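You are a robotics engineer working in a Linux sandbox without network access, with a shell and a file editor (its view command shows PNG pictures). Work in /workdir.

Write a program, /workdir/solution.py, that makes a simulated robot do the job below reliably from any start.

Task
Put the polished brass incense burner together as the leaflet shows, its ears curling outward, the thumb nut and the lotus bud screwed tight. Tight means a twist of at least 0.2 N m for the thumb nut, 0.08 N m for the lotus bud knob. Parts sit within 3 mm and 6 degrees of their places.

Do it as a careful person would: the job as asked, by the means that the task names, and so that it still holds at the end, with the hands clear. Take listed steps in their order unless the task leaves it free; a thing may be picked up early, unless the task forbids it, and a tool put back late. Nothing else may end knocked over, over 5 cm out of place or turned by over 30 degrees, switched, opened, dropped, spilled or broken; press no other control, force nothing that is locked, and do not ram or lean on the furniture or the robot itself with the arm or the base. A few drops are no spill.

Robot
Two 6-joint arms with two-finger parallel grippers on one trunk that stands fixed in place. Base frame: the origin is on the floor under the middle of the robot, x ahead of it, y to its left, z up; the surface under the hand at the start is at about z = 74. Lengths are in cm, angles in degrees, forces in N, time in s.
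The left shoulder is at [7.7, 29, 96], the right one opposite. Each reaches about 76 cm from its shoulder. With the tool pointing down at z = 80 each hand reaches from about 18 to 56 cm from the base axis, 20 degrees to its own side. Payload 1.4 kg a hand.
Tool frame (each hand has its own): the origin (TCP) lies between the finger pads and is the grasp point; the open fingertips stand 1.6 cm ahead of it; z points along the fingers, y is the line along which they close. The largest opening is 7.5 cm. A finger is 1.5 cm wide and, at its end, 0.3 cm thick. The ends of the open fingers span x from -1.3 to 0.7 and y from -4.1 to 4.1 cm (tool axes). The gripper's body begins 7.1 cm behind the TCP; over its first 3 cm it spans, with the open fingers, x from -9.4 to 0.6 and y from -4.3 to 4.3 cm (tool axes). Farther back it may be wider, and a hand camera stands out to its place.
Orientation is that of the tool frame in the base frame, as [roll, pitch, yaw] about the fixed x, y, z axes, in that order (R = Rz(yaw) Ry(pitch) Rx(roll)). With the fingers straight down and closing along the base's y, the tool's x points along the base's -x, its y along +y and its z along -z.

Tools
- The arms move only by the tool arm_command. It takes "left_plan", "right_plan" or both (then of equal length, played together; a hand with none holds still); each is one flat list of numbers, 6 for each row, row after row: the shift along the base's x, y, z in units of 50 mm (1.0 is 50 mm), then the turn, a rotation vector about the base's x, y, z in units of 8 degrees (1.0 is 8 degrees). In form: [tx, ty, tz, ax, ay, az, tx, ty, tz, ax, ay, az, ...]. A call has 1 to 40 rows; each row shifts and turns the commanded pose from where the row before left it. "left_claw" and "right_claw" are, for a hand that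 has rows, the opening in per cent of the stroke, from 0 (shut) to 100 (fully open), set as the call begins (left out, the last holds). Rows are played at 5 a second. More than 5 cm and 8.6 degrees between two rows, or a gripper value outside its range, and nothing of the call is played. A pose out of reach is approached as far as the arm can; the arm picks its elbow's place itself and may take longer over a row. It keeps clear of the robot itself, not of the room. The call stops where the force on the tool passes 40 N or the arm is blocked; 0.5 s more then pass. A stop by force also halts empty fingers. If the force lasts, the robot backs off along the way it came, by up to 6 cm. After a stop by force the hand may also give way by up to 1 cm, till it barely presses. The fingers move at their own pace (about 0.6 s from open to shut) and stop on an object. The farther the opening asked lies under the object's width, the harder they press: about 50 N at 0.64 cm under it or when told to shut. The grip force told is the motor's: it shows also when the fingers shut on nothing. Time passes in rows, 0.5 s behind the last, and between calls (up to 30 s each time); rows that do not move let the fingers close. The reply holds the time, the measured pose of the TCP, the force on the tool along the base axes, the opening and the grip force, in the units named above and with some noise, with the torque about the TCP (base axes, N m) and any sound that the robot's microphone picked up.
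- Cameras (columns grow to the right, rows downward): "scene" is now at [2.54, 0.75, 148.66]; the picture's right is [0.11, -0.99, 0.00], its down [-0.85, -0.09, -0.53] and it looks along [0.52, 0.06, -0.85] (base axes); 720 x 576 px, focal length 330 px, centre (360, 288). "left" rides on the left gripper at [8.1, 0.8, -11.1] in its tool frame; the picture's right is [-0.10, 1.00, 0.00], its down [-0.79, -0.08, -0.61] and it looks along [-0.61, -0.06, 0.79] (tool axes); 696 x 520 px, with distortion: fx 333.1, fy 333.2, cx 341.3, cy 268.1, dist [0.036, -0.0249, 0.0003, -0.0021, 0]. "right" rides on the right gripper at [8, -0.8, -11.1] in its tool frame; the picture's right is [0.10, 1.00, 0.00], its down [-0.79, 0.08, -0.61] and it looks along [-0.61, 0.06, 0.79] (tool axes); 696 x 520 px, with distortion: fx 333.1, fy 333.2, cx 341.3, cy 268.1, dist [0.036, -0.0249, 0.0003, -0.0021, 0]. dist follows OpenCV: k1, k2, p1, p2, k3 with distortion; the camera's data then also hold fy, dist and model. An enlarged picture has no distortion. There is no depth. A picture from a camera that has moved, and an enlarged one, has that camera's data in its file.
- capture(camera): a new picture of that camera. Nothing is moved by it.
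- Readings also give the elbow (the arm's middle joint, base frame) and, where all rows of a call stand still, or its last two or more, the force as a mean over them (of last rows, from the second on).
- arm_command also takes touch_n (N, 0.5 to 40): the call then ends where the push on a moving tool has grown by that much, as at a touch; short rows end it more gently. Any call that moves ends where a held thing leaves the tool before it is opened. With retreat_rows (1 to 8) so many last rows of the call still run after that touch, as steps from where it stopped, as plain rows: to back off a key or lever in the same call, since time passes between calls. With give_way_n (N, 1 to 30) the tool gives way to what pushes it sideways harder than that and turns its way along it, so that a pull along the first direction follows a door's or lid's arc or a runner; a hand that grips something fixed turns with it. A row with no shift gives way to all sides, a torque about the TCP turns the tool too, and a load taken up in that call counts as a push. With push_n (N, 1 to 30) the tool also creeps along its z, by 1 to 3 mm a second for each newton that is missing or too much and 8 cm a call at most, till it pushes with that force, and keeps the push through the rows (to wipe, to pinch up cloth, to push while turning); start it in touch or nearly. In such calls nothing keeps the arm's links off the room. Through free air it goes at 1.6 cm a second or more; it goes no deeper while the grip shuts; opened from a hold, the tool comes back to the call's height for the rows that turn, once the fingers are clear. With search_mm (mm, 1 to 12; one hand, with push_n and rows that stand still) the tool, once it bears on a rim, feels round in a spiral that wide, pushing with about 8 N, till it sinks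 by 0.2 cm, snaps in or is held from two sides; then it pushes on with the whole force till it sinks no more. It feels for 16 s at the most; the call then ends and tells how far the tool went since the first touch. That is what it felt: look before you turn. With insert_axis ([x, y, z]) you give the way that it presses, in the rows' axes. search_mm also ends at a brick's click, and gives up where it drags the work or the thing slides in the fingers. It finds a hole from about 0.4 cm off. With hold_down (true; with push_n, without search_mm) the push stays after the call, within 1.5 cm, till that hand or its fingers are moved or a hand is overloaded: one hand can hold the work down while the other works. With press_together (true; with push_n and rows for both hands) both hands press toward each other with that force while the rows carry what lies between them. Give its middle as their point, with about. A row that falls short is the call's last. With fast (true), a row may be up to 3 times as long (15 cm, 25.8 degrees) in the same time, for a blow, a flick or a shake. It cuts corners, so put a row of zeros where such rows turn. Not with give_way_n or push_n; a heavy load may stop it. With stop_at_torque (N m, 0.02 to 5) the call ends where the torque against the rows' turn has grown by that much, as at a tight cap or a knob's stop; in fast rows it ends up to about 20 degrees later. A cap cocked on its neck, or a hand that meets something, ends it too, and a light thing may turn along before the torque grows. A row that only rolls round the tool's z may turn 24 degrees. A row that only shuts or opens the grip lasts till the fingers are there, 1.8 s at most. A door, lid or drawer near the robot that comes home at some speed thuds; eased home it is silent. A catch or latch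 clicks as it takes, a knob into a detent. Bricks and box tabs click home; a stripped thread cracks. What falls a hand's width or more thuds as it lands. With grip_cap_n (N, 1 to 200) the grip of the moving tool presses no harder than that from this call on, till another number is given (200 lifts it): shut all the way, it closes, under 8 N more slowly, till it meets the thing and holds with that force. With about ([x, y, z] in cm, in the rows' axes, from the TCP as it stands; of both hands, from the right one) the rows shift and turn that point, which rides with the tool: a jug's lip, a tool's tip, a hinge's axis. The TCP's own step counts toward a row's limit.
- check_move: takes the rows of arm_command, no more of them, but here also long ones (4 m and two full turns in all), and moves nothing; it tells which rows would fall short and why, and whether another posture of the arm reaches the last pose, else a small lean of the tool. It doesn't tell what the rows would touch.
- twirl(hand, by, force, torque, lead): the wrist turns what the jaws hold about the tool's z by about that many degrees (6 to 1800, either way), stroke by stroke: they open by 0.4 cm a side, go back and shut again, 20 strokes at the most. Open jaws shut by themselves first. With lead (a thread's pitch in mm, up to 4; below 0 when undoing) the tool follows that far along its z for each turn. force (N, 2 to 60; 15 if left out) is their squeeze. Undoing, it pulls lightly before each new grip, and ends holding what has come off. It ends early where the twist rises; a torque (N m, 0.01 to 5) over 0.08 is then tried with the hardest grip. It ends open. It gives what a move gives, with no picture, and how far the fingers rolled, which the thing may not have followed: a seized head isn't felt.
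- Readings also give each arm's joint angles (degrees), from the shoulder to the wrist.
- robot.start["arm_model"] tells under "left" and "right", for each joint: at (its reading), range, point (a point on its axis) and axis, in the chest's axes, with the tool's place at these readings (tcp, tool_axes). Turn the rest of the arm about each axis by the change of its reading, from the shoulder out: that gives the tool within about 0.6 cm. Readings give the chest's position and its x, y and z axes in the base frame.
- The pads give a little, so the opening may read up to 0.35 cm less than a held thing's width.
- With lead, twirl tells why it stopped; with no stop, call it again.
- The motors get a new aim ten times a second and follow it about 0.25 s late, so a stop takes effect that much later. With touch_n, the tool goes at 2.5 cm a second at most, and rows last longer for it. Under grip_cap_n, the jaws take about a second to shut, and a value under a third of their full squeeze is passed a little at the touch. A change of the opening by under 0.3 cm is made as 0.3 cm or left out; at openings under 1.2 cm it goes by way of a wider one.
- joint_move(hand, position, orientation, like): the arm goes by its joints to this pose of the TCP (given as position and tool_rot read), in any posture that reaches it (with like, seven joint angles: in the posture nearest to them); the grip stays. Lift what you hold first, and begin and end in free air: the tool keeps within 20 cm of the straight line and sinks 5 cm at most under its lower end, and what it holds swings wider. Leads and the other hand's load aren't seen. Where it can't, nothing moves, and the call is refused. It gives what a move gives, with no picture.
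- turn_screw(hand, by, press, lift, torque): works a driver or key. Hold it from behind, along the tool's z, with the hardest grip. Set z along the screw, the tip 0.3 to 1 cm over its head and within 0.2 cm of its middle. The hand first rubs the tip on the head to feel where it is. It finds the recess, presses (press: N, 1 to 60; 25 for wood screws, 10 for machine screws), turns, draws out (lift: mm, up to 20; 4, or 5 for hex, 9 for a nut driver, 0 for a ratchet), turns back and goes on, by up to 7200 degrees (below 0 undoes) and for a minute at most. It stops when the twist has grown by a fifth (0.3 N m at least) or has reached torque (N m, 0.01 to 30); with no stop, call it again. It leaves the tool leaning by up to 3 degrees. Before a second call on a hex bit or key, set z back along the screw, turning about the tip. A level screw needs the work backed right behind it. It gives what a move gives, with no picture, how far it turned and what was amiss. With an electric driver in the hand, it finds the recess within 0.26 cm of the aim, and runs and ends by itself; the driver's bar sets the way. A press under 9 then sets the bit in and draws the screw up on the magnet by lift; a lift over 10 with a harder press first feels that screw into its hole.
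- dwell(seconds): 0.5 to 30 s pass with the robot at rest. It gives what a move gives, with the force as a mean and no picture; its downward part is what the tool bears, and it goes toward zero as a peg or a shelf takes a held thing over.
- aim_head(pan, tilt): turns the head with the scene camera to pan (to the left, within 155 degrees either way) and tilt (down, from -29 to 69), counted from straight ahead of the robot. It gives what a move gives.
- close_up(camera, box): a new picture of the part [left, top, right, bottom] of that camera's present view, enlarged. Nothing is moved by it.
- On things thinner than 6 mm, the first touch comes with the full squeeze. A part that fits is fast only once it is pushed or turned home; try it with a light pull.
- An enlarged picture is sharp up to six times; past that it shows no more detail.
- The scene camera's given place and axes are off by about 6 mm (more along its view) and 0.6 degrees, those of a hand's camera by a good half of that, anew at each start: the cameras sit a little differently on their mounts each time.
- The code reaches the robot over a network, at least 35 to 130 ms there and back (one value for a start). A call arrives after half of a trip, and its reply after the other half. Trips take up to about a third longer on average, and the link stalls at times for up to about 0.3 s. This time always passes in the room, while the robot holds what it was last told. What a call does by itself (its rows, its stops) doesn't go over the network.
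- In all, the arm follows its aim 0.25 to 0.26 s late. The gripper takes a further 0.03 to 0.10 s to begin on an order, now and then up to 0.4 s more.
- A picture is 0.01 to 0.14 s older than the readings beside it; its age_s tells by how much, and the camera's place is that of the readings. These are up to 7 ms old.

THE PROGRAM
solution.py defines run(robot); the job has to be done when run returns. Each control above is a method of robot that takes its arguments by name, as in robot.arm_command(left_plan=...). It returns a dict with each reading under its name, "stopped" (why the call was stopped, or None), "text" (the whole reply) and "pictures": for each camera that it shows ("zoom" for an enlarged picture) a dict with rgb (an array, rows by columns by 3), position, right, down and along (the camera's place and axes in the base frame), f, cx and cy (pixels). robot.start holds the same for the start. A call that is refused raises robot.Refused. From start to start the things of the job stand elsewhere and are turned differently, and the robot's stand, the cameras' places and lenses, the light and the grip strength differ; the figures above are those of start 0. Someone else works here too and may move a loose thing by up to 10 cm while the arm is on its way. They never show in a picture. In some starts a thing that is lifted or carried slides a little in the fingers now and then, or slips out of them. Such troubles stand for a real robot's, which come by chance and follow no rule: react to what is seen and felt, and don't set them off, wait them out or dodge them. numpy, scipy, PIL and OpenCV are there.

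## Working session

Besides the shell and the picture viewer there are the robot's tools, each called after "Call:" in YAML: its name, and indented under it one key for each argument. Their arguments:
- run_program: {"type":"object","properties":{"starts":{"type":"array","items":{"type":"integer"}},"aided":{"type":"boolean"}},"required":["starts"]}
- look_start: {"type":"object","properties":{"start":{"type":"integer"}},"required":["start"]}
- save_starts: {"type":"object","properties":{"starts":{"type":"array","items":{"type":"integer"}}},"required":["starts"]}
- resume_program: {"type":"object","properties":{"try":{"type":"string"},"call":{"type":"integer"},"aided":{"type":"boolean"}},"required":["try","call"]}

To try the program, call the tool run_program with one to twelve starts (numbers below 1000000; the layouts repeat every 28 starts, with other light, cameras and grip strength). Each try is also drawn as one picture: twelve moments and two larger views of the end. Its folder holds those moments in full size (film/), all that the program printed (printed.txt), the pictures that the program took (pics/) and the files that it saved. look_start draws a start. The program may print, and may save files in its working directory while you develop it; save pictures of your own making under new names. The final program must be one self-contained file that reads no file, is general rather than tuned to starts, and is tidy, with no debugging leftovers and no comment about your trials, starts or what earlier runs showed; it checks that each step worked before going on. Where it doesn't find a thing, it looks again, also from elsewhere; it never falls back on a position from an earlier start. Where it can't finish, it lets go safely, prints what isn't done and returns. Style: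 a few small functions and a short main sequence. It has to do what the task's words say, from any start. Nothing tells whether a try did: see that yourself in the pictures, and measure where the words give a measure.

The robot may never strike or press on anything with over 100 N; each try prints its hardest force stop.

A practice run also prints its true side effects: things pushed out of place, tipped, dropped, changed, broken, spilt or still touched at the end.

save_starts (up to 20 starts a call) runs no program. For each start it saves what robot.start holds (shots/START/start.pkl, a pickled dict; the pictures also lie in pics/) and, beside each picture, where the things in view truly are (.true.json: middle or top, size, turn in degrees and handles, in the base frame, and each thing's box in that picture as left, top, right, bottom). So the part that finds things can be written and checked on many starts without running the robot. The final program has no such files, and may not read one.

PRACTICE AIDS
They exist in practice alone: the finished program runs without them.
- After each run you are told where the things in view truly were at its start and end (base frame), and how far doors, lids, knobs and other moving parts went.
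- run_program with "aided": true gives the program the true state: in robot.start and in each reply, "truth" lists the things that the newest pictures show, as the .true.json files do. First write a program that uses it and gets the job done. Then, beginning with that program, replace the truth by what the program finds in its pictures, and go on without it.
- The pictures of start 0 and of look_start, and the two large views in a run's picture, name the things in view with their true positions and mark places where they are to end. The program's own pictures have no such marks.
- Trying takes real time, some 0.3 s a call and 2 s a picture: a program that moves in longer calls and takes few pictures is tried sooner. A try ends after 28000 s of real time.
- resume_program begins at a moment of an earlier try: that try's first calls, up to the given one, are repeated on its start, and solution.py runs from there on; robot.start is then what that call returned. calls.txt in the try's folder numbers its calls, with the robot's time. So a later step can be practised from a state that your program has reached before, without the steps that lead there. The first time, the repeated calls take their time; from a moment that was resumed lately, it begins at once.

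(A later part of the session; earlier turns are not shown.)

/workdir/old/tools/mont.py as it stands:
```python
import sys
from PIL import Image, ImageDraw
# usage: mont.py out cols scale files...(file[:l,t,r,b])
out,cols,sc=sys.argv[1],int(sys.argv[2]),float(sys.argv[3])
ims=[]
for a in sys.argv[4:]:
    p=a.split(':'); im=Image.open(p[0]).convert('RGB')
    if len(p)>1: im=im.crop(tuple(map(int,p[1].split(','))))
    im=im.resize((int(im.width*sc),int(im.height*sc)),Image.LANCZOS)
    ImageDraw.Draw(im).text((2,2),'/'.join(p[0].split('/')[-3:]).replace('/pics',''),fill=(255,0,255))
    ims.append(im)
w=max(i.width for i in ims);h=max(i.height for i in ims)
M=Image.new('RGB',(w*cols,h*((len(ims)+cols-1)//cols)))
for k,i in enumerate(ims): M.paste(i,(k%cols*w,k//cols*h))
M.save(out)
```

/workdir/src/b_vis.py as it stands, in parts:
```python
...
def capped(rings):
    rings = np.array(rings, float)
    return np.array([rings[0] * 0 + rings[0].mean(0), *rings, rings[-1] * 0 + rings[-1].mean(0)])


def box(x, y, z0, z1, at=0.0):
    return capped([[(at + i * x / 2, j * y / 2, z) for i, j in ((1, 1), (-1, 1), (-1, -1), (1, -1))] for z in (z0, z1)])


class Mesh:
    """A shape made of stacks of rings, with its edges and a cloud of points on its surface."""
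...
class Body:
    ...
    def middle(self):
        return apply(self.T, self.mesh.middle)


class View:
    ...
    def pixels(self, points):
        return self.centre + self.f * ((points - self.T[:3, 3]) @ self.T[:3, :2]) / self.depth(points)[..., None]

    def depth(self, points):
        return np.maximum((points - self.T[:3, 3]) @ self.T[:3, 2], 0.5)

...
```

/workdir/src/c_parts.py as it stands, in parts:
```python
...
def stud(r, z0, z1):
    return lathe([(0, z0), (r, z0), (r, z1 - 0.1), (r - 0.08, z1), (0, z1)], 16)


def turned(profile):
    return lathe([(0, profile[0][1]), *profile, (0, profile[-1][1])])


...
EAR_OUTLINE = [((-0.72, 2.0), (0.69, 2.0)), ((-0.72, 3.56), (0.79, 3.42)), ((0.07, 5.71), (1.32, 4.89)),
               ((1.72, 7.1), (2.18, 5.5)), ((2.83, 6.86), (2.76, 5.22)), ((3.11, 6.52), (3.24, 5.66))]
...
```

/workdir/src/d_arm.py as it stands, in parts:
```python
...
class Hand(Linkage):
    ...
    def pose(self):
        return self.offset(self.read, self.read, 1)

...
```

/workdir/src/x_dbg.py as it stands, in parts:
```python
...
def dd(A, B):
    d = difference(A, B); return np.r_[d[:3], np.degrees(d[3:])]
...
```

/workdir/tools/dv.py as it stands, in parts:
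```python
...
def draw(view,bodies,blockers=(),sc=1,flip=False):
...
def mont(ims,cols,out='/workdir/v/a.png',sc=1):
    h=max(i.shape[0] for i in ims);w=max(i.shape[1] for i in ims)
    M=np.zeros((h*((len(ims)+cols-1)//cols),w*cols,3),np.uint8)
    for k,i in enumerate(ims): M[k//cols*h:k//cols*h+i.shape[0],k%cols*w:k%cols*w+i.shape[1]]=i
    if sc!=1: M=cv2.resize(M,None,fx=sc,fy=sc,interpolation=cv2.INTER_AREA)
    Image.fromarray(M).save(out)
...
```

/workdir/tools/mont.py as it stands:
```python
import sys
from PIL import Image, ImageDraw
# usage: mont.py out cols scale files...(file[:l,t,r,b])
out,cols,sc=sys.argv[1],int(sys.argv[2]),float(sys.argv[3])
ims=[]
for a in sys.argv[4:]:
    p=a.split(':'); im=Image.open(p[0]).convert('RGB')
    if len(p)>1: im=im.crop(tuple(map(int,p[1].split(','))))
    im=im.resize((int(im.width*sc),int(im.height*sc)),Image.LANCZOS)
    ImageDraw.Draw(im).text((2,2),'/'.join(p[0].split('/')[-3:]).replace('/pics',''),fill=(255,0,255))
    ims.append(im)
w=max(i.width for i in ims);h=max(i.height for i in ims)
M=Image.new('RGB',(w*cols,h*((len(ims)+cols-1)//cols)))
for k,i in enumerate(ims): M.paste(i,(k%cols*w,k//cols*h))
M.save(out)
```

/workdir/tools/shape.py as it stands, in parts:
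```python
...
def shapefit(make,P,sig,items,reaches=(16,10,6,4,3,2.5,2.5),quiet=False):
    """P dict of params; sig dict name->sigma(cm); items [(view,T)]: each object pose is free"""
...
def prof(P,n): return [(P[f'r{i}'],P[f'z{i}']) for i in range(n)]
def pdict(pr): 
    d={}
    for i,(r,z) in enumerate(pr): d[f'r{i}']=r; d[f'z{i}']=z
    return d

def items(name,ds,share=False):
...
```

```bash
cd /workdir; cut -c1-250 runs/021_start13/log.txt
```

```text
[210 420s] plan first ear [1.2] (array([-22.,  68.,  42.,  34.,  37., -43.]), array([-30.,  -6., 134.,  12.,  28., -50.]), array([27.72,  2.83, 82.8 ]))
[210 420s] plan first ear [np.float64(0.26)] (array([ 46.,  62.,  75., -30.,  57., -32.]), array([85., 46., 66., 85., 75., 64.]), array([27.72,  2.83, 82.8 ]))
      . travel right [ 31.82 -25.87  95.  ] [  -4.   -0.   99.   85.  -45. -105.] [2.5, 2.5, 2.5, 2.5, 2.5, 2.5]
[213 427s] plan first ear [1.2] (array([-22.,  68.,  42.,  34.,  37., -43.]), array([-30.,  -6., 134.,  12.,  28., -50.]), array([27.72,  2.83, 82.8 ]))
      . travel left [55.94  0.82 84.2 ] [-18.  57.  54.  34.  39. -39.] [2.5, 2.5, 2.5, 2.5, 2.5, 2.5]
[215 433s] look first ear 0.69 jump [-1.33 -0.22 -0.07  0.73 -0.43 -0.54] err [-0.19 -0.13  0.11] [ 0.2 -3.9 -1.5]
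[215 433s] plan first ear [1.2] (array([-22.,  65.,  47.,  25.,  33., -47.]), array([-31.,  -7., 136.,   7.,  24., -53.]), array([27.72,  2.83, 82.8 ]))
[217 437s] look first ear 0.71 jump [-0.14 -0.04  0.16  0.14  0.12  0.28] err [-0.31 -0.21  0.27] [ 0.3 -3.8 -1.2]
[219 441s] grip first ear 2.24 [ 0.02 -0.1   0.04  0.08 -0.26 -0.11]
[220 448s] lift 2.24 [-0.1  -0.28 -0.03  0.08  0.11  0.09]
[220 448s] CHECKPOINT held_first_ear call 220
      . travel left [27.44  5.52 93.88] [-30. -13. 129.  20.  25. -53.] [np.float64(1.3), np.float64(1.3), np.float64(1.3), np.float64(1.3), np.float64(1.3), np.float64(1.3)]
[223 463s] observe [0.67 0.82 0.86] [0.71 0.82 0.84 0.72 0.9 ] jump [ 0.42 -0.18  0.62  0.65  0.21  0.52]
[226 474s] observe [0.68 0.86 0.87] [0.72 0.78 0.8  0.74 0.91] jump [ 0.19  0.13 -0.11 -0.37  0.15 -0.16]
[226 474s]    miss [ 0.07 -0.24  0.28] [-0.2   0.49  0.3 ]
[228 486s]    lower 0 [ 0.05 -0.09  1.31 -0.11 -0.2   0.07] 2.24
[229 494s]    lower 0 [ 0.07 -0.08  0.31 -0.44 -0.09  0.2 ] 2.24
[230 500s]    lower 0 [ 0.1  -0.26  0.33 -1.43 -0.06 -0.12] 2.21
[232 516s]    lower 1 [ 0.11 -0.23  0.33 -0.87 -0.31 -0.1 ] 2.21
[234 533s]    lower 2 [ 0.18 -0.28  0.35 -1.02 -0.55 -0.04] 2.21
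[236 551s]    lower 3 [ 0.23 -0.4   0.38 -1.23 -0.51 -0.09] 2.21
[238 568s]    lower 4 [ 0.24 -0.46  0.39 -1.45 -0.46 -0.03] 2.21
[240 572s] observe [0.58 0.69 0.8 ] [0.65 0.75 0.79 0.77 0.92] jump [ 0.02  0.04  0.04 -0.11  0.1  -0.34]
[241 577s]    seated [-0.21  0.21  0.19  3.36  3.18 -2.06] [([26.9, 3.6, 86.7], 3, 89.0), ([27.1, -4.3, 83.5], 0, -88.0)]
[241 577s] CHECKPOINT low_first_ear call 241
[245 587s]    released [([26.8, 3.8, 86.6], 3, 92.0), ([27.1, -4.3, 83.5], 0, -88.0)]
[245 587s] CHECKPOINT first_ear call 245
[245 588s] plan lid [1.2] (array([-35.,  50.,  73.,  19.,  18.,  19.]), array([-57.,   5., 112.,  21.,   1.,   0.]), array([27.82, -3.87, 85.95]))
[245 588s] plan lid [1.2] (array([ 21.,  50.,  65.,  54., -40., -83.]), array([ 50., -14., 128.,  19.,   1.,   1.]), array([27.82, -3.87, 85.95]))
      . travel left [31.82 18.13 95.  ] [ -7.   0. 103.  74.  45.  82.] [2.5, 2.5, 2.5, 2.5, 2.5, 2.5]
[248 597s] plan lid [1.2] (array([ 21.,  50.,  65.,  54., -40., -83.]), array([ 50., -14., 128.,  19.,   1.,   1.]), array([27.82, -3.87, 85.95]))
      . travel right [50.41 -8.66 83.52] [ 16.  46.  61.  65. -41. -88.] [2.5, 2.5, 2.5, 2.5, 2.5, 2.5]
[250 602s] look lid 0.81 jump [-0.26 -1.6  -0.94  0.36  0.79  0.03] err [-0.04 -0.96 -1.36] [ 0.5  6.7 -2.1]
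[250 602s] plan lid [1.2] (array([ 24.,  49.,  63.,  55., -34., -79.]), array([ 53., -10., 121.,  28.,   3.,   4.]), array([27.82, -3.87, 85.95]))
[252 607s] look lid 0.85 jump [-0.08 -0.35 -0.2   0.12 -0.09 -0.67] err [-0.25 -1.26 -1.56] [ 0.6  6.6 -2.8]
[254 611s] grip lid 2.49 [-0.   -0.07  0.03 -0.16  0.06  0.18]
[255 616s] lift 2.49 [-0.   -0.08 -0.4   1.28  0.26 -0.1 ]
[255 616s] CHECKPOINT held_lid call 255
      . travel right [27.54 -4.16 94.17] [ 53. -12. 114.  37.   3.   4.] [np.float64(0.6), np.float64(1.9), np.float64(1.9), np.float64(1.9), np.float64(1.8), np.float64(1.8)]
[258 628s] observe [0.86 0.81 0.79] [0.83 0.73 0.77 0.72 0.83 0.72] jump [ 0.54 -0.36 -0.7   0.44 -0.27  1.24]
[261 639s] observe [0.87 0.91 0.7 ] [0.78 0.75 0.8  0.72 0.72 0.76] jump [ 0.08 -0.12  0.01  0.08  0.21 -0.38]
[261 639s]    miss [-0.07  0.01 -0.06] [-0.03 -0.23  0.78]
[263 650s]    lower 0 [ 0.05  0.15  0.01  0.44 -0.31  0.03] 2.49
[265 655s] observe [0.84 0.91 0.77] [0.78 0.6  0.81 0.7  0.   0.74] jump [ 0.08 -0.1   0.02 -0.11  0.17 -0.67]
[266 660s]    seated [ 0.12  0.09  0.06 -0.04  0.07 -0.53] [([27.1, -4.3, 89.0], 0, 145.0), ([27.1, -4.3, 83.5], 0, -88.0)]
[266 660s] CHECKPOINT low_lid call 266
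[270 669s]    released [([27.1, -4.3, 88.9], 0, 145.0), ([27.1, -4.3, 83.5], 0, -88.0)]
[270 669s] CHECKPOINT lid call 270
[270 670s] plan lotus bud [-1, 1.2] (array([-45.,  66.,  45.,  36.,  31.,  39.]), array([ 31.,  20., 139., -21.,   0.,   0.]), array([35., 48., 74.]))
[270 670s] plan lotus bud [np.float64(1.16)] (array([22., 41., 78., 52.,  3.,  8.]), array([ 62.,   8.,  88.,  77.,   1., -92.]), array([27.82, -3.87, 90.68]))
[271 672s] plan lotus bud [np.float64(1.16)] (array([22., 41., 78., 52.,  3.,  8.]), array([ 62.,   8.,  88.,  77.,   1., -92.]), array([27.82, -3.87, 90.68]))
      . travel right [ 44.07 -17.14  82.53] [22. 35. 74. 62.  3.  9.] [np.float64(1.5), 2.5, 2.5, 2.5, 2.5, 2.5]
[273 676s] look lotus bud 0.95 jump [-0.33  1.49  1.1  -1.83 -0.42  0.37] err [-0.05 -0.65 -1.13] [-0.9  6.6 -2.3]
[273 676s] plan lotus bud [np.float64(1.16)] (array([19., 41., 80., 49.,  1.,  6.]), array([ 58.,   8.,  91.,  75.,  -1., -95.]), array([27.82, -3.87, 90.68]))
[275 680s] look lotus bud 0.82 jump [-0.    0.01  0.09 -0.8   0.51  0.28] err [-0.05 -0.65 -1.04] [-1.6  7.3 -2. ]
[277 684s] grip lotus bud 2.52 [ 0.06  0.05  0.13 -0.07 -0.38  0.08]
[278 688s] lift 2.52 [-0.03 -0.39  0.22  0.29  0.16 -0.13]
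[278 688s] CHECKPOINT held_lotus_bud call 278
      . travel right [27.82 -3.87 96.83] [ 58.   7.  84.  82.  -2. -95.] [np.float64(1.9), np.float64(2.1), np.float64(2.1), np.float64(2.1), np.float64(2.1), np.float64(2.1)]
[281 703s] observe [0.84 0.79 0.78] [0.8  0.84 0.84 0.72 0.8  0.   0.78] jump [ 0.99 -1.49 -0.23  1.84 -0.   -0.94]
[284 720s] observe [0.89 0.78 0.73] [0.85 0.84 0.78 0.7  0.65 0.   0.69] jump [ 0.22  0.95  0.27 -0.09  0.19 -0.25]
[287 736s] observe [0.75 0.85 0.72] [0.8  0.83 0.73 0.66 0.71 0.   0.76] jump [-0.23 -0.62  0.09 -0.03  0.19  0.16]
[290 752s] observe [0.79 0.88 0.73] [0.73 0.85 0.78 0.64 0.68 0.   0.78] jump [ 0.3  -0.46 -0.32  0.1  -0.01  0.24]
[293 766s] observe [0.8  0.89 0.71] [0.7  0.84 0.79 0.69 0.7  0.   0.77] jump [ 0.01 -0.04 -0.06 -0.09  0.07 -0.04]
[293 766s]    miss [ 0.07  0.03 -0.02] [-0.53 -0.86 -0.1 ]
[295 784s]    lower 0 [ 0.13  0.12  1.18  0.95 -0.87  0.08] 2.52
[296 792s]    lower 0 [ 0.14  0.13  1.18  0.87 -1.23 -0.18] 2.52
[298 810s]    lower 1 [ 0.09  0.12  1.22  0.36 -0.68  0.08] 2.52
[300 828s]    lower 2 [-0.04  0.03  0.97  0.35 -0.08  0.11] 2.52
[301 835s]    lower 0 [ 0.    0.01  0.95  0.58 -0.49 -0.25] 2.52
[303 854s]    lower 1 [-0.03  0.04  0.96  0.33 -0.33  0.04] 2.52
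[305 873s]    lower 2 [ 0.04 -0.02  0.96  0.54 -0.35 -0.37] 2.52
[307 893s]    lower 3 [ 0.05  0.    0.94  0.37 -0.46 -0.05] 2.52
[309 916s]    lower 4 [ 0.1  -0.02  0.97  0.4  -0.62 -0.33] 2.52
[311 923s] observe [0.75 0.9  0.72] [0.7  0.84 0.78 0.68 0.62 0.   0.77] jump [-0.03 -0.01  0.05  0.01 -0.03  0.04]
[312 931s]    seated [-0.04  0.02  0.99  1.07 -1.11 -0.51] [([27.0, -4.2, 93.6], 6, 51.0), ([27.2, -4.3, 88.9], 0, 144.0)]
[312 931s] CHECKPOINT low_lotus_bud call 312
[315 953s]    stroke 0.99 False 190 [4.4, 3.3, 4.5] [-0.09, 0.03, 0.07] 59.2 [([27.3, -4.3, 93.6], 6, -138.0), ([27.1, -4.2, 88.9], 0, 143.0)]
[321 983s]    stroke 0.95 False 190 [2.7, 1.9, 5.9] [-0.34, 0.05, 0.04] 59.1 [([27.1, -4.2, 93.5], 0, 38.0), ([27.1, -4.2, 88.9], 0, 140.0)]
[327 1011s]    stroke 0.91 False 190 [3.1, 2.1, 5.1] [-0.12, -0.01, 0.08] 58.7 [([27.1, -4.3, 93.4], 0, -150.0), ([27.1, -4.3, 88.9], 0, 135.0)]
[333 1036s]    stroke 0.86 False 190 [2.9, 3.0, 5.2] [-0.18, 0.22, 0.07] 59.0 [([27.0, -4.2, 93.4], 0, 21.0), ([27.0, -4.2, 88.9], 0, 130.0)]
[339 1066s]    stroke 0.82 False 190 [0.8, 2.2, 6.4] [-0.1, -0.18, 0.05] 58.5 [([27.1, -4.3, 93.3], 0, -169.0), ([27.1, -4.3, 88.9], 0, 124.0)]
[345 1098s]    stroke 0.78 False 190 [1.8, 2.0, 5.2] [-0.01, 0.01, 0.04] 59.1 [([27.1, -4.2, 93.3], 0, 5.0), ([27.1, -4.2, 88.9], 0, 119.0)]
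[351 1126s]    stroke 0.74 False 190 [3.5, 3.5, 6.1] [-0.38, 0.0, 0.06] 58.5 [([27.2, -4.2, 93.2], 0, 177.0), ([27.2, -4.2, 88.9], 0, 116.0)]
[357 1150s]    stroke 0.69 False 190 [4.3, 4.0, 6.9] [-0.37, 0.23, 0.09] 59.2 [([27.1, -4.2, 93.2], 0, -12.0), ([27.1, -4.2, 88.9], 0, 109.0)]
[363 1178s]    stroke 0.65 False 190 [2.3, 2.2, 5.2] [-0.3, 0.15, 0.07] 58.9 [([27.1, -4.3, 93.1], 0, 159.0), ([27.1, -4.3, 88.9], 0, 106.0)]
[369 1205s]    stroke 0.61 False 190 [2.3, 2.4, 7.0] [-0.13, 0.14, 0.08] 59.5 [([27.1, -4.3, 93.0], 0, -28.0), ([27.1, -4.3, 88.9], 0, 102.0)]
[375 1230s]    stroke 0.57 False 190 [2.3, 3.3, 5.4] [-0.35, -0.01, 0.06] 59.0 [([27.1, -4.3, 93.0], 0, 143.0), ([27.1, -4.3, 88.9], 0, 98.0)]
[381 1254s]    stroke 0.53 False 190 [2.2, 1.3, 4.8] [0.0, -0.02, 0.02] 59.0 [([27.2, -4.2, 92.9], 0, -49.0), ([27.2, -4.2, 88.9], 0, 94.0)]
[386 1281s] REPLY stopped in row 27 (right hand): the torque grew by the amount asked; the commanded pose is now the measured one [('stopped in row 27 (right hand)', 'the torque grew by the amount asked; the commanded pose is now the measured one')]
[387 1282s]    stroke 0.48 True 183 [-1.7, -2.4, -0.2] [-0.02, 0.02, -0.04] 59.2 [([27.0, -4.4, 92.9], 0, 134.0), ([27.0, -4.4, 88.9], 0, 54.0)]
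[392 1303s] REPLY stopped in row 19 (right hand): the torque grew by the amount asked; the commanded pose is now the measured one [('stopped in row 19 (right hand)', 'the torque grew by the amount asked; the commanded pose is now the measured one')]
[393 1304s]    stroke 0.44 True 130 [-1.0, -1.1, 0.3] [0.0, -0.07, 0.0] 59.1 [([27.1, -4.3, 92.9], 0, 13.0), ([27.1, -4.3, 89.0], 0, -67.0)]
[398 1324s] REPLY stopped in row 20 (right hand): the torque grew by the amount asked; the commanded pose is now the measured one [('stopped in row 20 (right hand)', 'the torque grew by the amount asked; the commanded pose is now the measured one')]
[399 1325s]    stroke 0.41 True 137 [-0.1, -2.0, -0.4] [0.03, -0.05, -0.01] 59.2 [([27.1, -4.3, 92.9], 0, -115.0), ([27.0, -4.3, 88.9], 0, 165.0)]
[404 1344s] REPLY stopped in row 19 (right hand): the torque grew by the amount asked; the commanded pose is now the measured one [('stopped in row 19 (right hand)', 'the torque grew by the amount asked; the commanded pose is now the measured one')]
[405 1345s]    stroke 0.38 True 128 [0.4, -1.0, 0.3] [0.02, -0.02, -0.02] 59.2 [([27.1, -4.3, 92.9], 0, 125.0), ([27.1, -4.3, 88.9], 0, 46.0)]
[410 1369s] REPLY stopped in row 27 (right hand): the torque grew by the amount asked; the commanded pose is now the measured one [('stopped in row 27 (right hand)', 'the torque grew by the amount asked; the commanded pose is now the measured one')]
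[411 1370s]    stroke 0.36 True 184 [-2.1, -1.8, -0.3] [0.05, 0.07, 0.0] 59.0 [([26.9, -4.3, 92.9], 0, -55.0), ([26.9, -4.3, 88.9], 0, -135.0)]
[417 1401s]    stroke 0.31 False 190 [3.4, 2.2, 5.7] [-0.22, 0.17, 0.17] 58.8 [([27.1, -4.2, 92.9], 0, 128.0), ([27.1, -4.2, 88.9], 0, 48.0)]
[422 1424s] REPLY stopped in row 19 (right hand): the torque grew by the amount asked; the commanded pose is now the measured one [('stopped in row 19 (right hand)', 'the torque grew by the amount asked; the commanded pose is now the measured one')]
[423 1425s]    stroke 0.27 True 130 [0.5, -0.2, -0.1] [0.0, -0.1, -0.05] 59.2 [([27.1, -4.3, 92.9], 0, 12.0), ([27.1, -4.3, 89.0], 0, -68.0)]
[428 1444s] REPLY stopped in row 12 (right hand): the torque grew by the amount asked; the commanded pose is now the measured one [('stopped in row 12 (right hand)', 'the torque grew by the amount asked; the commanded pose is now the measured one')]
[429 1445s]    stroke 0.24 True 86 [0.9, 3.3, 2.7] [0.02, -0.13, -0.03] 59.0 [([27.1, -4.5, 92.9], 0, -56.0), ([27.1, -4.5, 88.9], 0, -136.0)]
[430 1445s] TROUBLE the right arm refused a move (row 1 steps farther than a row can; nothing moved)
```

View /workdir/runs/021_start13/film.png

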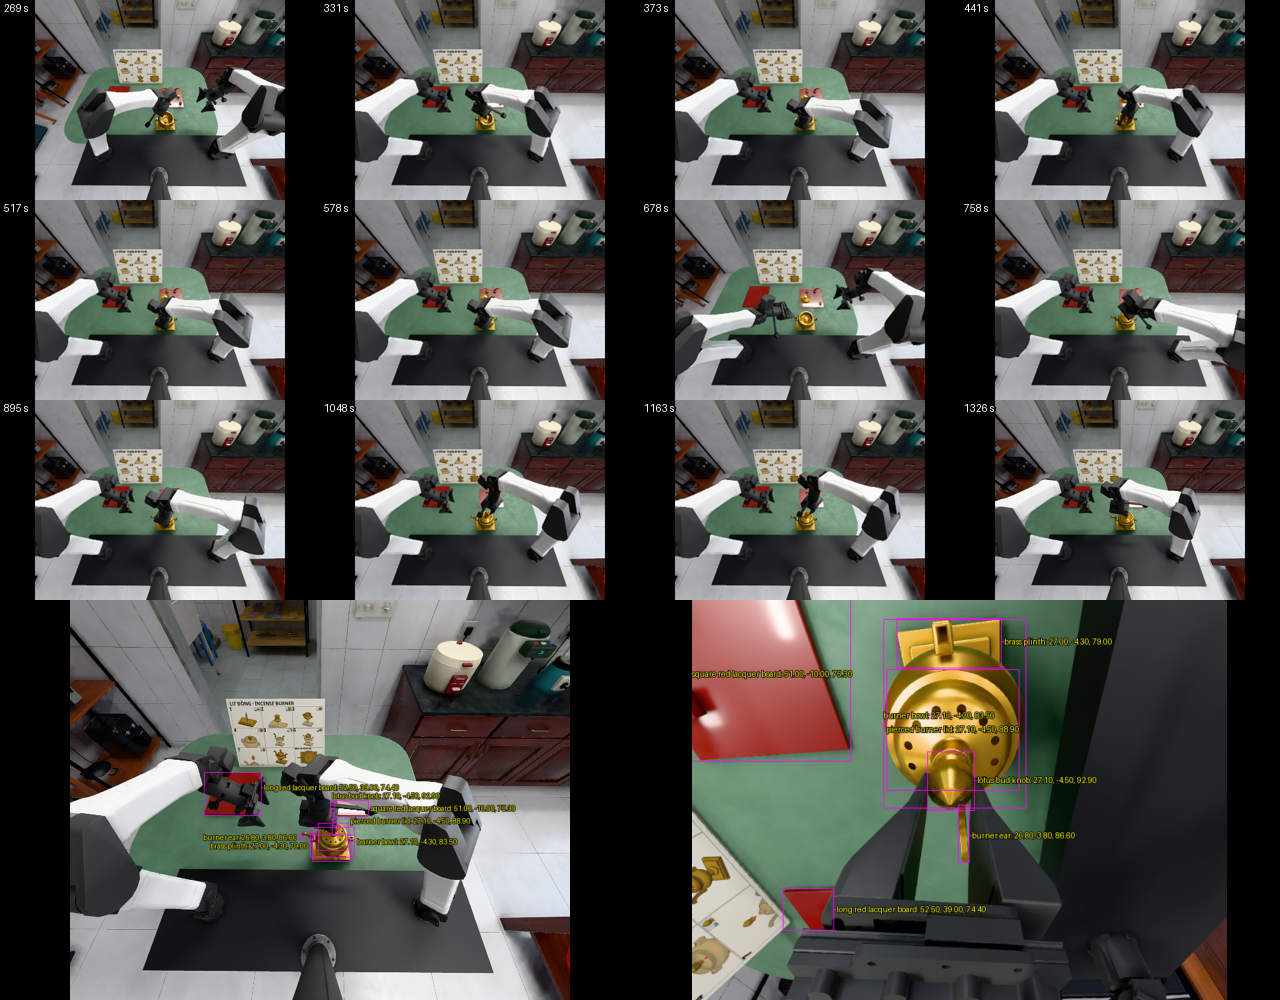

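```bash
cd /workdir
ls runs/021_start13/*.jpg | xargs -n1 basename | tr '\n' ' '; python3 tools/mont.py v/a.png 1 1 runs/021_start13/d004*.jpg runs/021_start13/d009*.jpg runs/021_start13/d018*.jpg
```

```text
d001_look_first_ear.jpg d002_look_first_ear.jpg d003_observe_first_ear.jpg d004_observe_first_ear.jpg d005_observe_first_ear.jpg d006_look_lid.jpg d007_look_lid.jpg d008_observe_lid.jpg d009_observe_lid.jpg d010_observe_lid.jpg d011_look_lotus_bud.jpg d012_look_lotus_bud.jpg d013_observe_lotus_bud.jpg d014_observe_lotus_bud.jpg d015_observe_lotus_bud.jpg d016_observe_lotus_bud.jpg d017_observe_lotus_bud.jpg d018_observe_lotus_bud.jpg 
```

View /workdir/v/a.png

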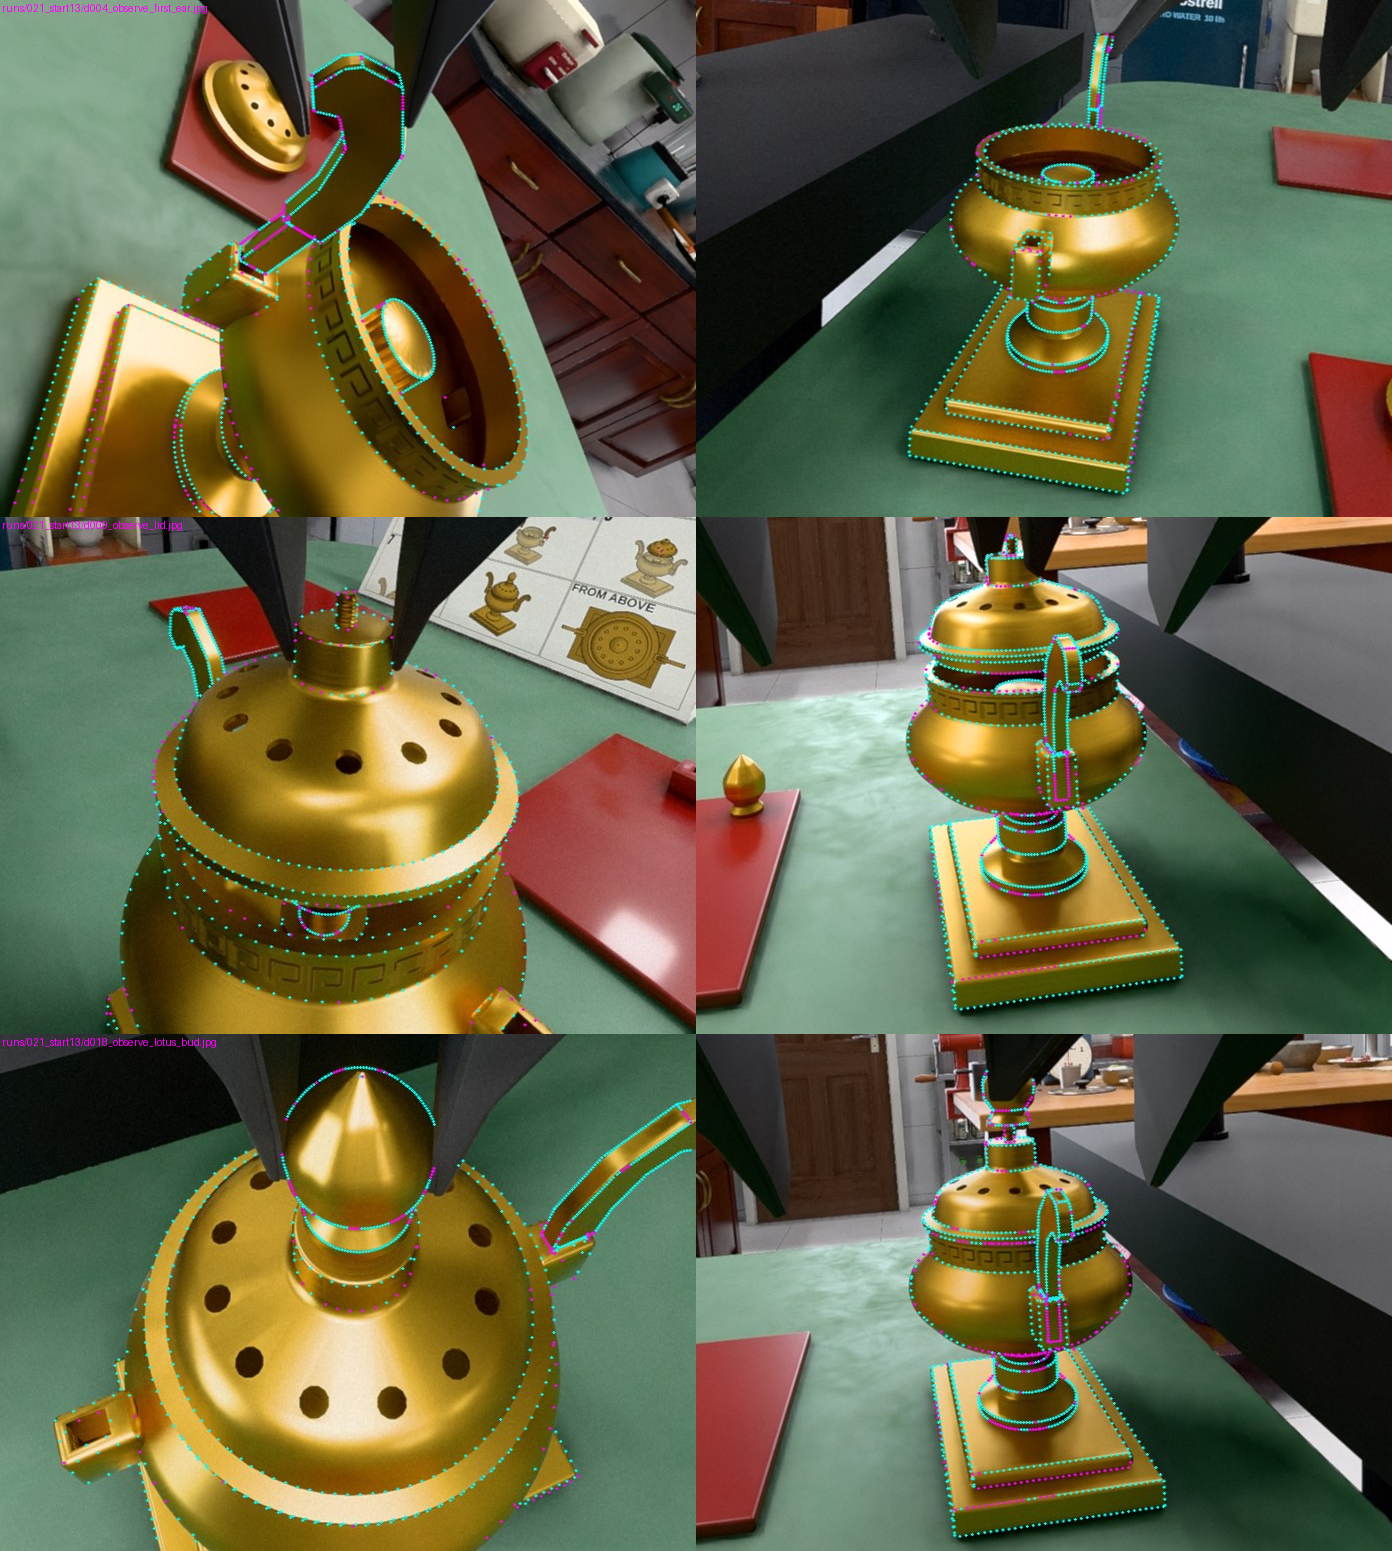

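```bash
cd /workdir; export OMP_NUM_THREADS=1; cat > tools/f5.py <<'E'
import sys; sys.path.insert(0,'/workdir/tools')
from shape import *
R='runs/021_start13/'
which=sys.argv[1]
if which=='ear':
    P={}
    for i,((a,b),(c,d)) in enumerate(EAR_OUTLINE): P.update({f'a{i}':a,f'b{i}':b,f'c{i}':c,f'd{i}':d})
    P.update(h=0.28,t0=-0.5,t1=0.5,th=0.28,tz=0.0)
    def make(P):
        h=P['h']
        return Mesh(capped([[(P[f'c{i}'],h,P[f'd{i}']),(P[f'a{i}'],h,P[f'b{i}']),(P[f'a{i}'],-h,P[f'b{i}']),(P[f'c{i}'],-h,P[f'd{i}'])] for i in range(6)]),box(P['t1']-P['t0'],2*P['th'],P['tz'],2.0,(P['t0']+P['t1'])/2))
    it=items('first ear',[R+'d003',R+'d004'],True)
    for v,T in it: v.pr=(0.3,0.05)
    P,b=shapefit(make,P,{'*':0.04,'t0':.2,'t1':.2,'th':.1,'tz':.3},it,(8,6,4,3,2.5))
if which=='lid':
    pr=[(4.2, 0), (4.2, 0.7), (4.9, 0.7), (4.9, 0.95), (4.37, 1.07), (4.21, 1.7), (4.05, 2.1), (3.78, 2.4),(3.14, 2.7), (2.31, 3.0), (1.56, 3.3), (1.29, 3.4), (1.29, 4.73)]
    P=pdict(pr); P.update(sr=.26,sz=5.7)
    make=lambda P: Mesh(turned(prof(P,13)),stud(P['sr'],P['z12'],P['sz']))
    it=items('lid',[R+'d008',R+'d009',R+'d010',R+'d013',R+'d017'],True)
    for v,T in it: v.pr=(0.3,0.05)
    P,b=shapefit(make,P,{'*':0.1,'z2':0,**{f'z{i}':0 for i in range(5,11)}},it,(8,6,4,3,2.5))
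if which=='bud':
    pr=[(1.07, 0), (1.07, 0.24), (0.85, 0.74), (1.08, 1.1), (1.29, 1.4), (1.35, 2), (1.32, 2.3), (1.19, 2.6),(0.95, 3), (0.55, 3.5), (0.02, 4)]
    P=pdict(pr)
    make=lambda P: Mesh(turned(prof(P,11)))
    it=items('lotus bud',[R+f'd01{i}' for i in (1,2,3,4,5,6,7)],True)
    for v,T in it: v.pr=(0.3,0.05)
    P,b=shapefit(make,P,{'*':0.15,'r10':0,**{f'z{i}':0 for i in range(3,10)}},it,(8,6,4,3,2.5))
print([dd(T,x.T) for (v,T),x in zip(it,b)][::2])
ims=[]
for (v,T),x in list(zip(it,b))[:8]:
    im=draw(v,[x],v.block,2); c=v.pixels(x.middle())*2; r=int(x.mesh.size*v.f/v.depth(x.middle())*1.2)+10
    ims.append(cv2.resize(cv2.getRectSubPix(im,(2*r,2*r),tuple(c.tolist())),(400,400),interpolation=cv2.INTER_AREA)[::-1,::-1])
mont(ims,4,f'/workdir/v/{which}.png')
E
python3 tools/f5.py ear; python3 tools/f5.py lid & python3 tools/f5.py bud; wait; python3 tools/mont.py v/a.png 1 1 v/ear.png v/bud.png
```

```text
found [0.85 0.9  0.8  0.84]
a0=-0.717(+-0.03), b0=2.002(+-0.03), c0=0.683(+-0.03), d0=2.021(+-0.03), a1=-0.715(+-0.03), b1=3.558(+-0.04), c1=0.796(+-0.02), d1=3.425(+-0.04), a2=0.071(+-0.03), b2=5.717(+-0.03), c2=1.321(+-0.03), d2=4.869(+-0.03), a3=1.715(+-0.03), b3=7.102(+-0.02), c3=2.191(+-0.03), d3=5.479(+-0.03), a4=2.828(+-0.03), b4=6.895(+-0.02), c4=2.769(+-0.03), d4=5.214(+-0.03), a5=3.095(+-0.03), b5=6.517(+-0.04), c5=3.237(+-0.03), d5=5.649(+-0.03), h=0.276, t0=-0.453(+-0.04), t1=0.370(+-0.03), th=0.281, tz=0.019(+-0.04)
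[array([ 0.01,  0.02, -0.02,  0.47, -0.1 , -0.5 ]), array([-0.  , -0.01, -0.01,  0.04,  0.08, -0.53])]
found [0.8  0.77 0.75 0.66 0.86 0.71 0.74 0.73 0.7  0.6  0.72 0.6 ]
r0=1.117, z0=0.068(+-0.03), r1=1.075, z1=0.225(+-0.03), r2=0.720(+-0.05), z2=0.548(+-0.04), r3=1.080(+-0.05), z3=1.100, r4=1.326, z4=1.400, r5=1.352, z5=2.000, r6=1.314, z6=2.300, r7=1.165, z7=2.600, r8=0.938, z8=3.000, r9=0.527(+-0.03), z9=3.500, r10=0.020, z10=4.016(+-0.04)
[array([ 0.07,  0.  , -0.08,  0.15,  0.23,  0.08]), array([-0.04,  0.02, -0.05, -0.29, -0.23,  0.  ]), array([ 0.01,  0.  ,  0.04,  0.41, -0.13,  0.08]), array([ 0.02,  0.03, -0.03, -0.61,  0.28,  0.01]), array([ 0.01,  0.01,  0.05,  0.5 , -0.16,  0.06]), array([-0.03,  0.02, -0.02, -0.  , -0.36, -0.03])]
found [0.89 0.81 0.9  0.84 0.87 0.76 0.91 0.83 0.89 0.81]
r0=4.268(+-0.02), z0=-0.016(+-0.02), r1=4.200(+-0.10), z1=0.700(+-0.10), r2=4.852, z2=0.700, r3=4.885, z3=0.963, r4=4.363, z4=1.117, r5=4.190, z5=1.700, r6=4.030, z6=2.100, r7=3.776(+-0.02), z7=2.400, r8=3.242(+-0.03), z8=2.700, r9=2.408(+-0.06), z9=3.000, r10=1.646(+-0.07), z10=3.300, r11=1.326, z11=3.442(+-0.02), r12=1.260, z12=4.782, sr=0.252, sz=5.671(+-0.02)
[array([-0.02, -0.03, -0.01, -0.13,  0.02,  0.22]), array([-0.02, -0.04, -0.02, -0.2 ,  0.04,  0.13]), array([-0.  , -0.01, -0.03, -0.01, -0.07,  0.33]), array([ 0.02, -0.01,  0.01, -0.2 ,  0.13,  0.3 ]), array([ 0.01, -0.01,  0.  , -0.14,  0.33,  0.45])]
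```

View /workdir/v/a.png

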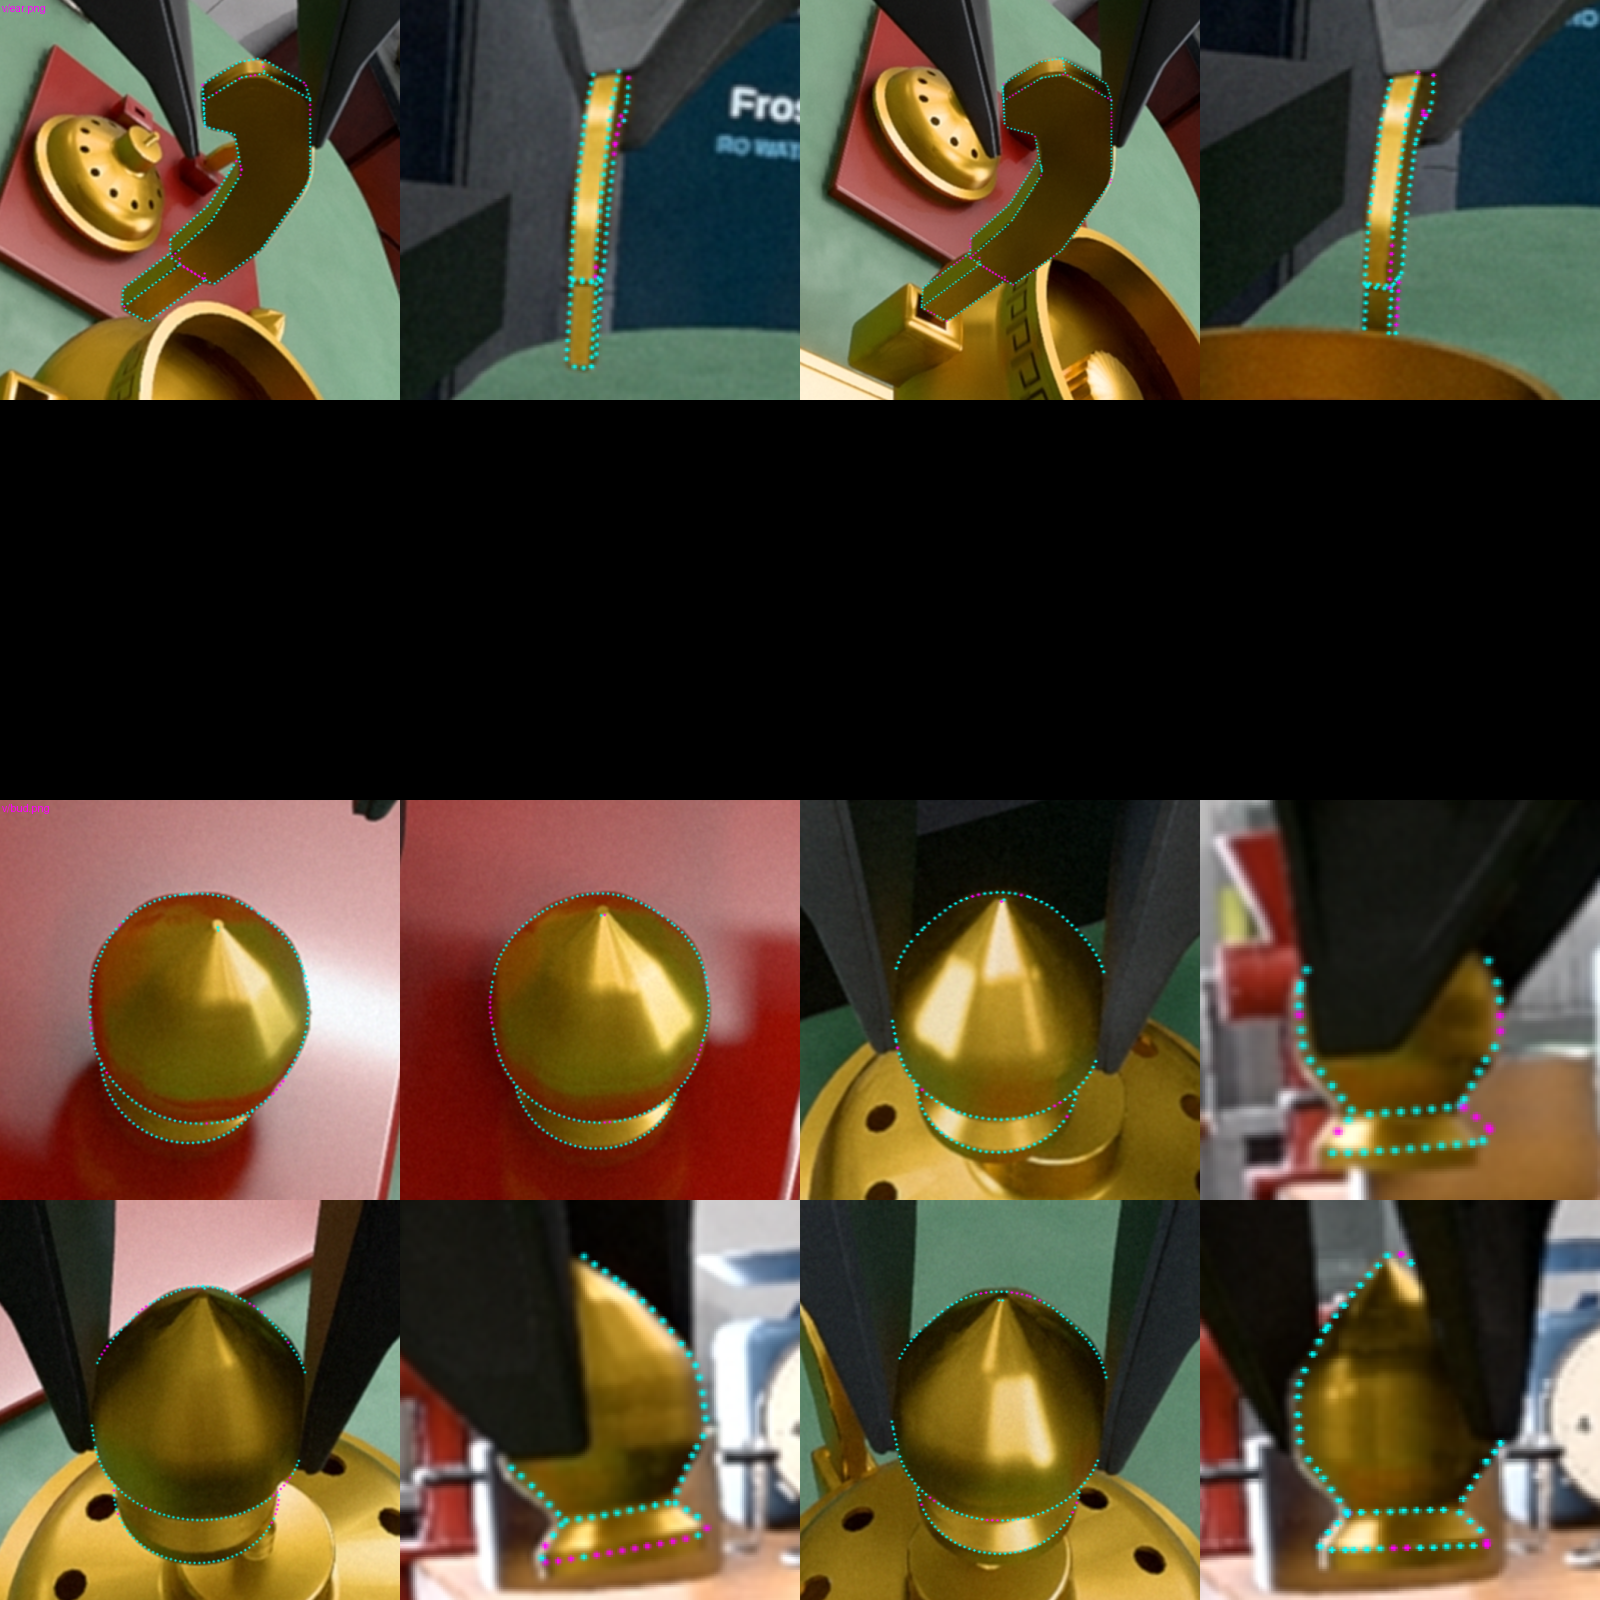

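```bash
cd /workdir; export OMP_NUM_THREADS=1; python3 - <<'E'
s=open('tools/f5.py').read()
s=s.replace("pr=[(1.07, 0), (1.07, 0.24), (0.85, 0.74), (1.08, 1.1), (1.29, 1.4), (1.35, 2), (1.32, 2.3), (1.19, 2.6),(0.95, 3), (0.55, 3.5), (0.02, 4)]","pr=[(1.05, 0), (1.05, 0.28), (0.75, 0.72), (1.08, 1.25), (1.31, 1.6), (1.35, 2), (1.31, 2.4), (1.17, 2.7),(0.92, 3.1), (0.55, 3.5), (0.02, 4)]")
s=s.replace("""it=items('lotus bud',[R+f'd01{i}' for i in (1,2,3,4,5,6,7)],True)
    for v,T in it: v.pr=(0.3,0.05)""","""it=items('lotus bud',[R+f'd01{i}' for i in (3,4,5,6,7)],True)
    for T in {id(T):T for v,T in it}.values(): T[:]=T@pose(-0.22*Z)
    for v,T in it: v.pr=(0.3,0.05)""").replace("{'*':0.15,'r10':0,","{'*':0.08,'r10':0,'z0':0,")
open('tools/f5.py','w').write(s)
E
python3 tools/f5.py bud
```

```text
found [0.89 0.72 0.79 0.84 0.85 0.84 0.82 0.84 0.85 0.78]
r0=0.983(+-0.02), z0=0.000, r1=1.109, z1=0.250(+-0.02), r2=0.698(+-0.04), z2=0.683(+-0.03), r3=1.080(+-0.04), z3=1.250, r4=1.329, z4=1.600, r5=1.345(+-0.02), z5=2.000, r6=1.347, z6=2.400, r7=1.206, z7=2.700, r8=0.987, z8=3.100, r9=0.589(+-0.06), z9=3.500, r10=0.020, z10=4.016(+-0.05)
[array([-0.03,  0.01, -0.01, -0.43, -0.27, -0.07]), array([-0.02,  0.03,  0.14,  0.45,  0.06, -0.11]), array([-0.  ,  0.01,  0.03, -0.62,  0.52, -0.13]), array([ 0.04,  0.01,  0.15,  0.78, -0.08,  0.02]), array([-0.01,  0.01,  0.02, -0.06, -0.59, -0.13])]
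```

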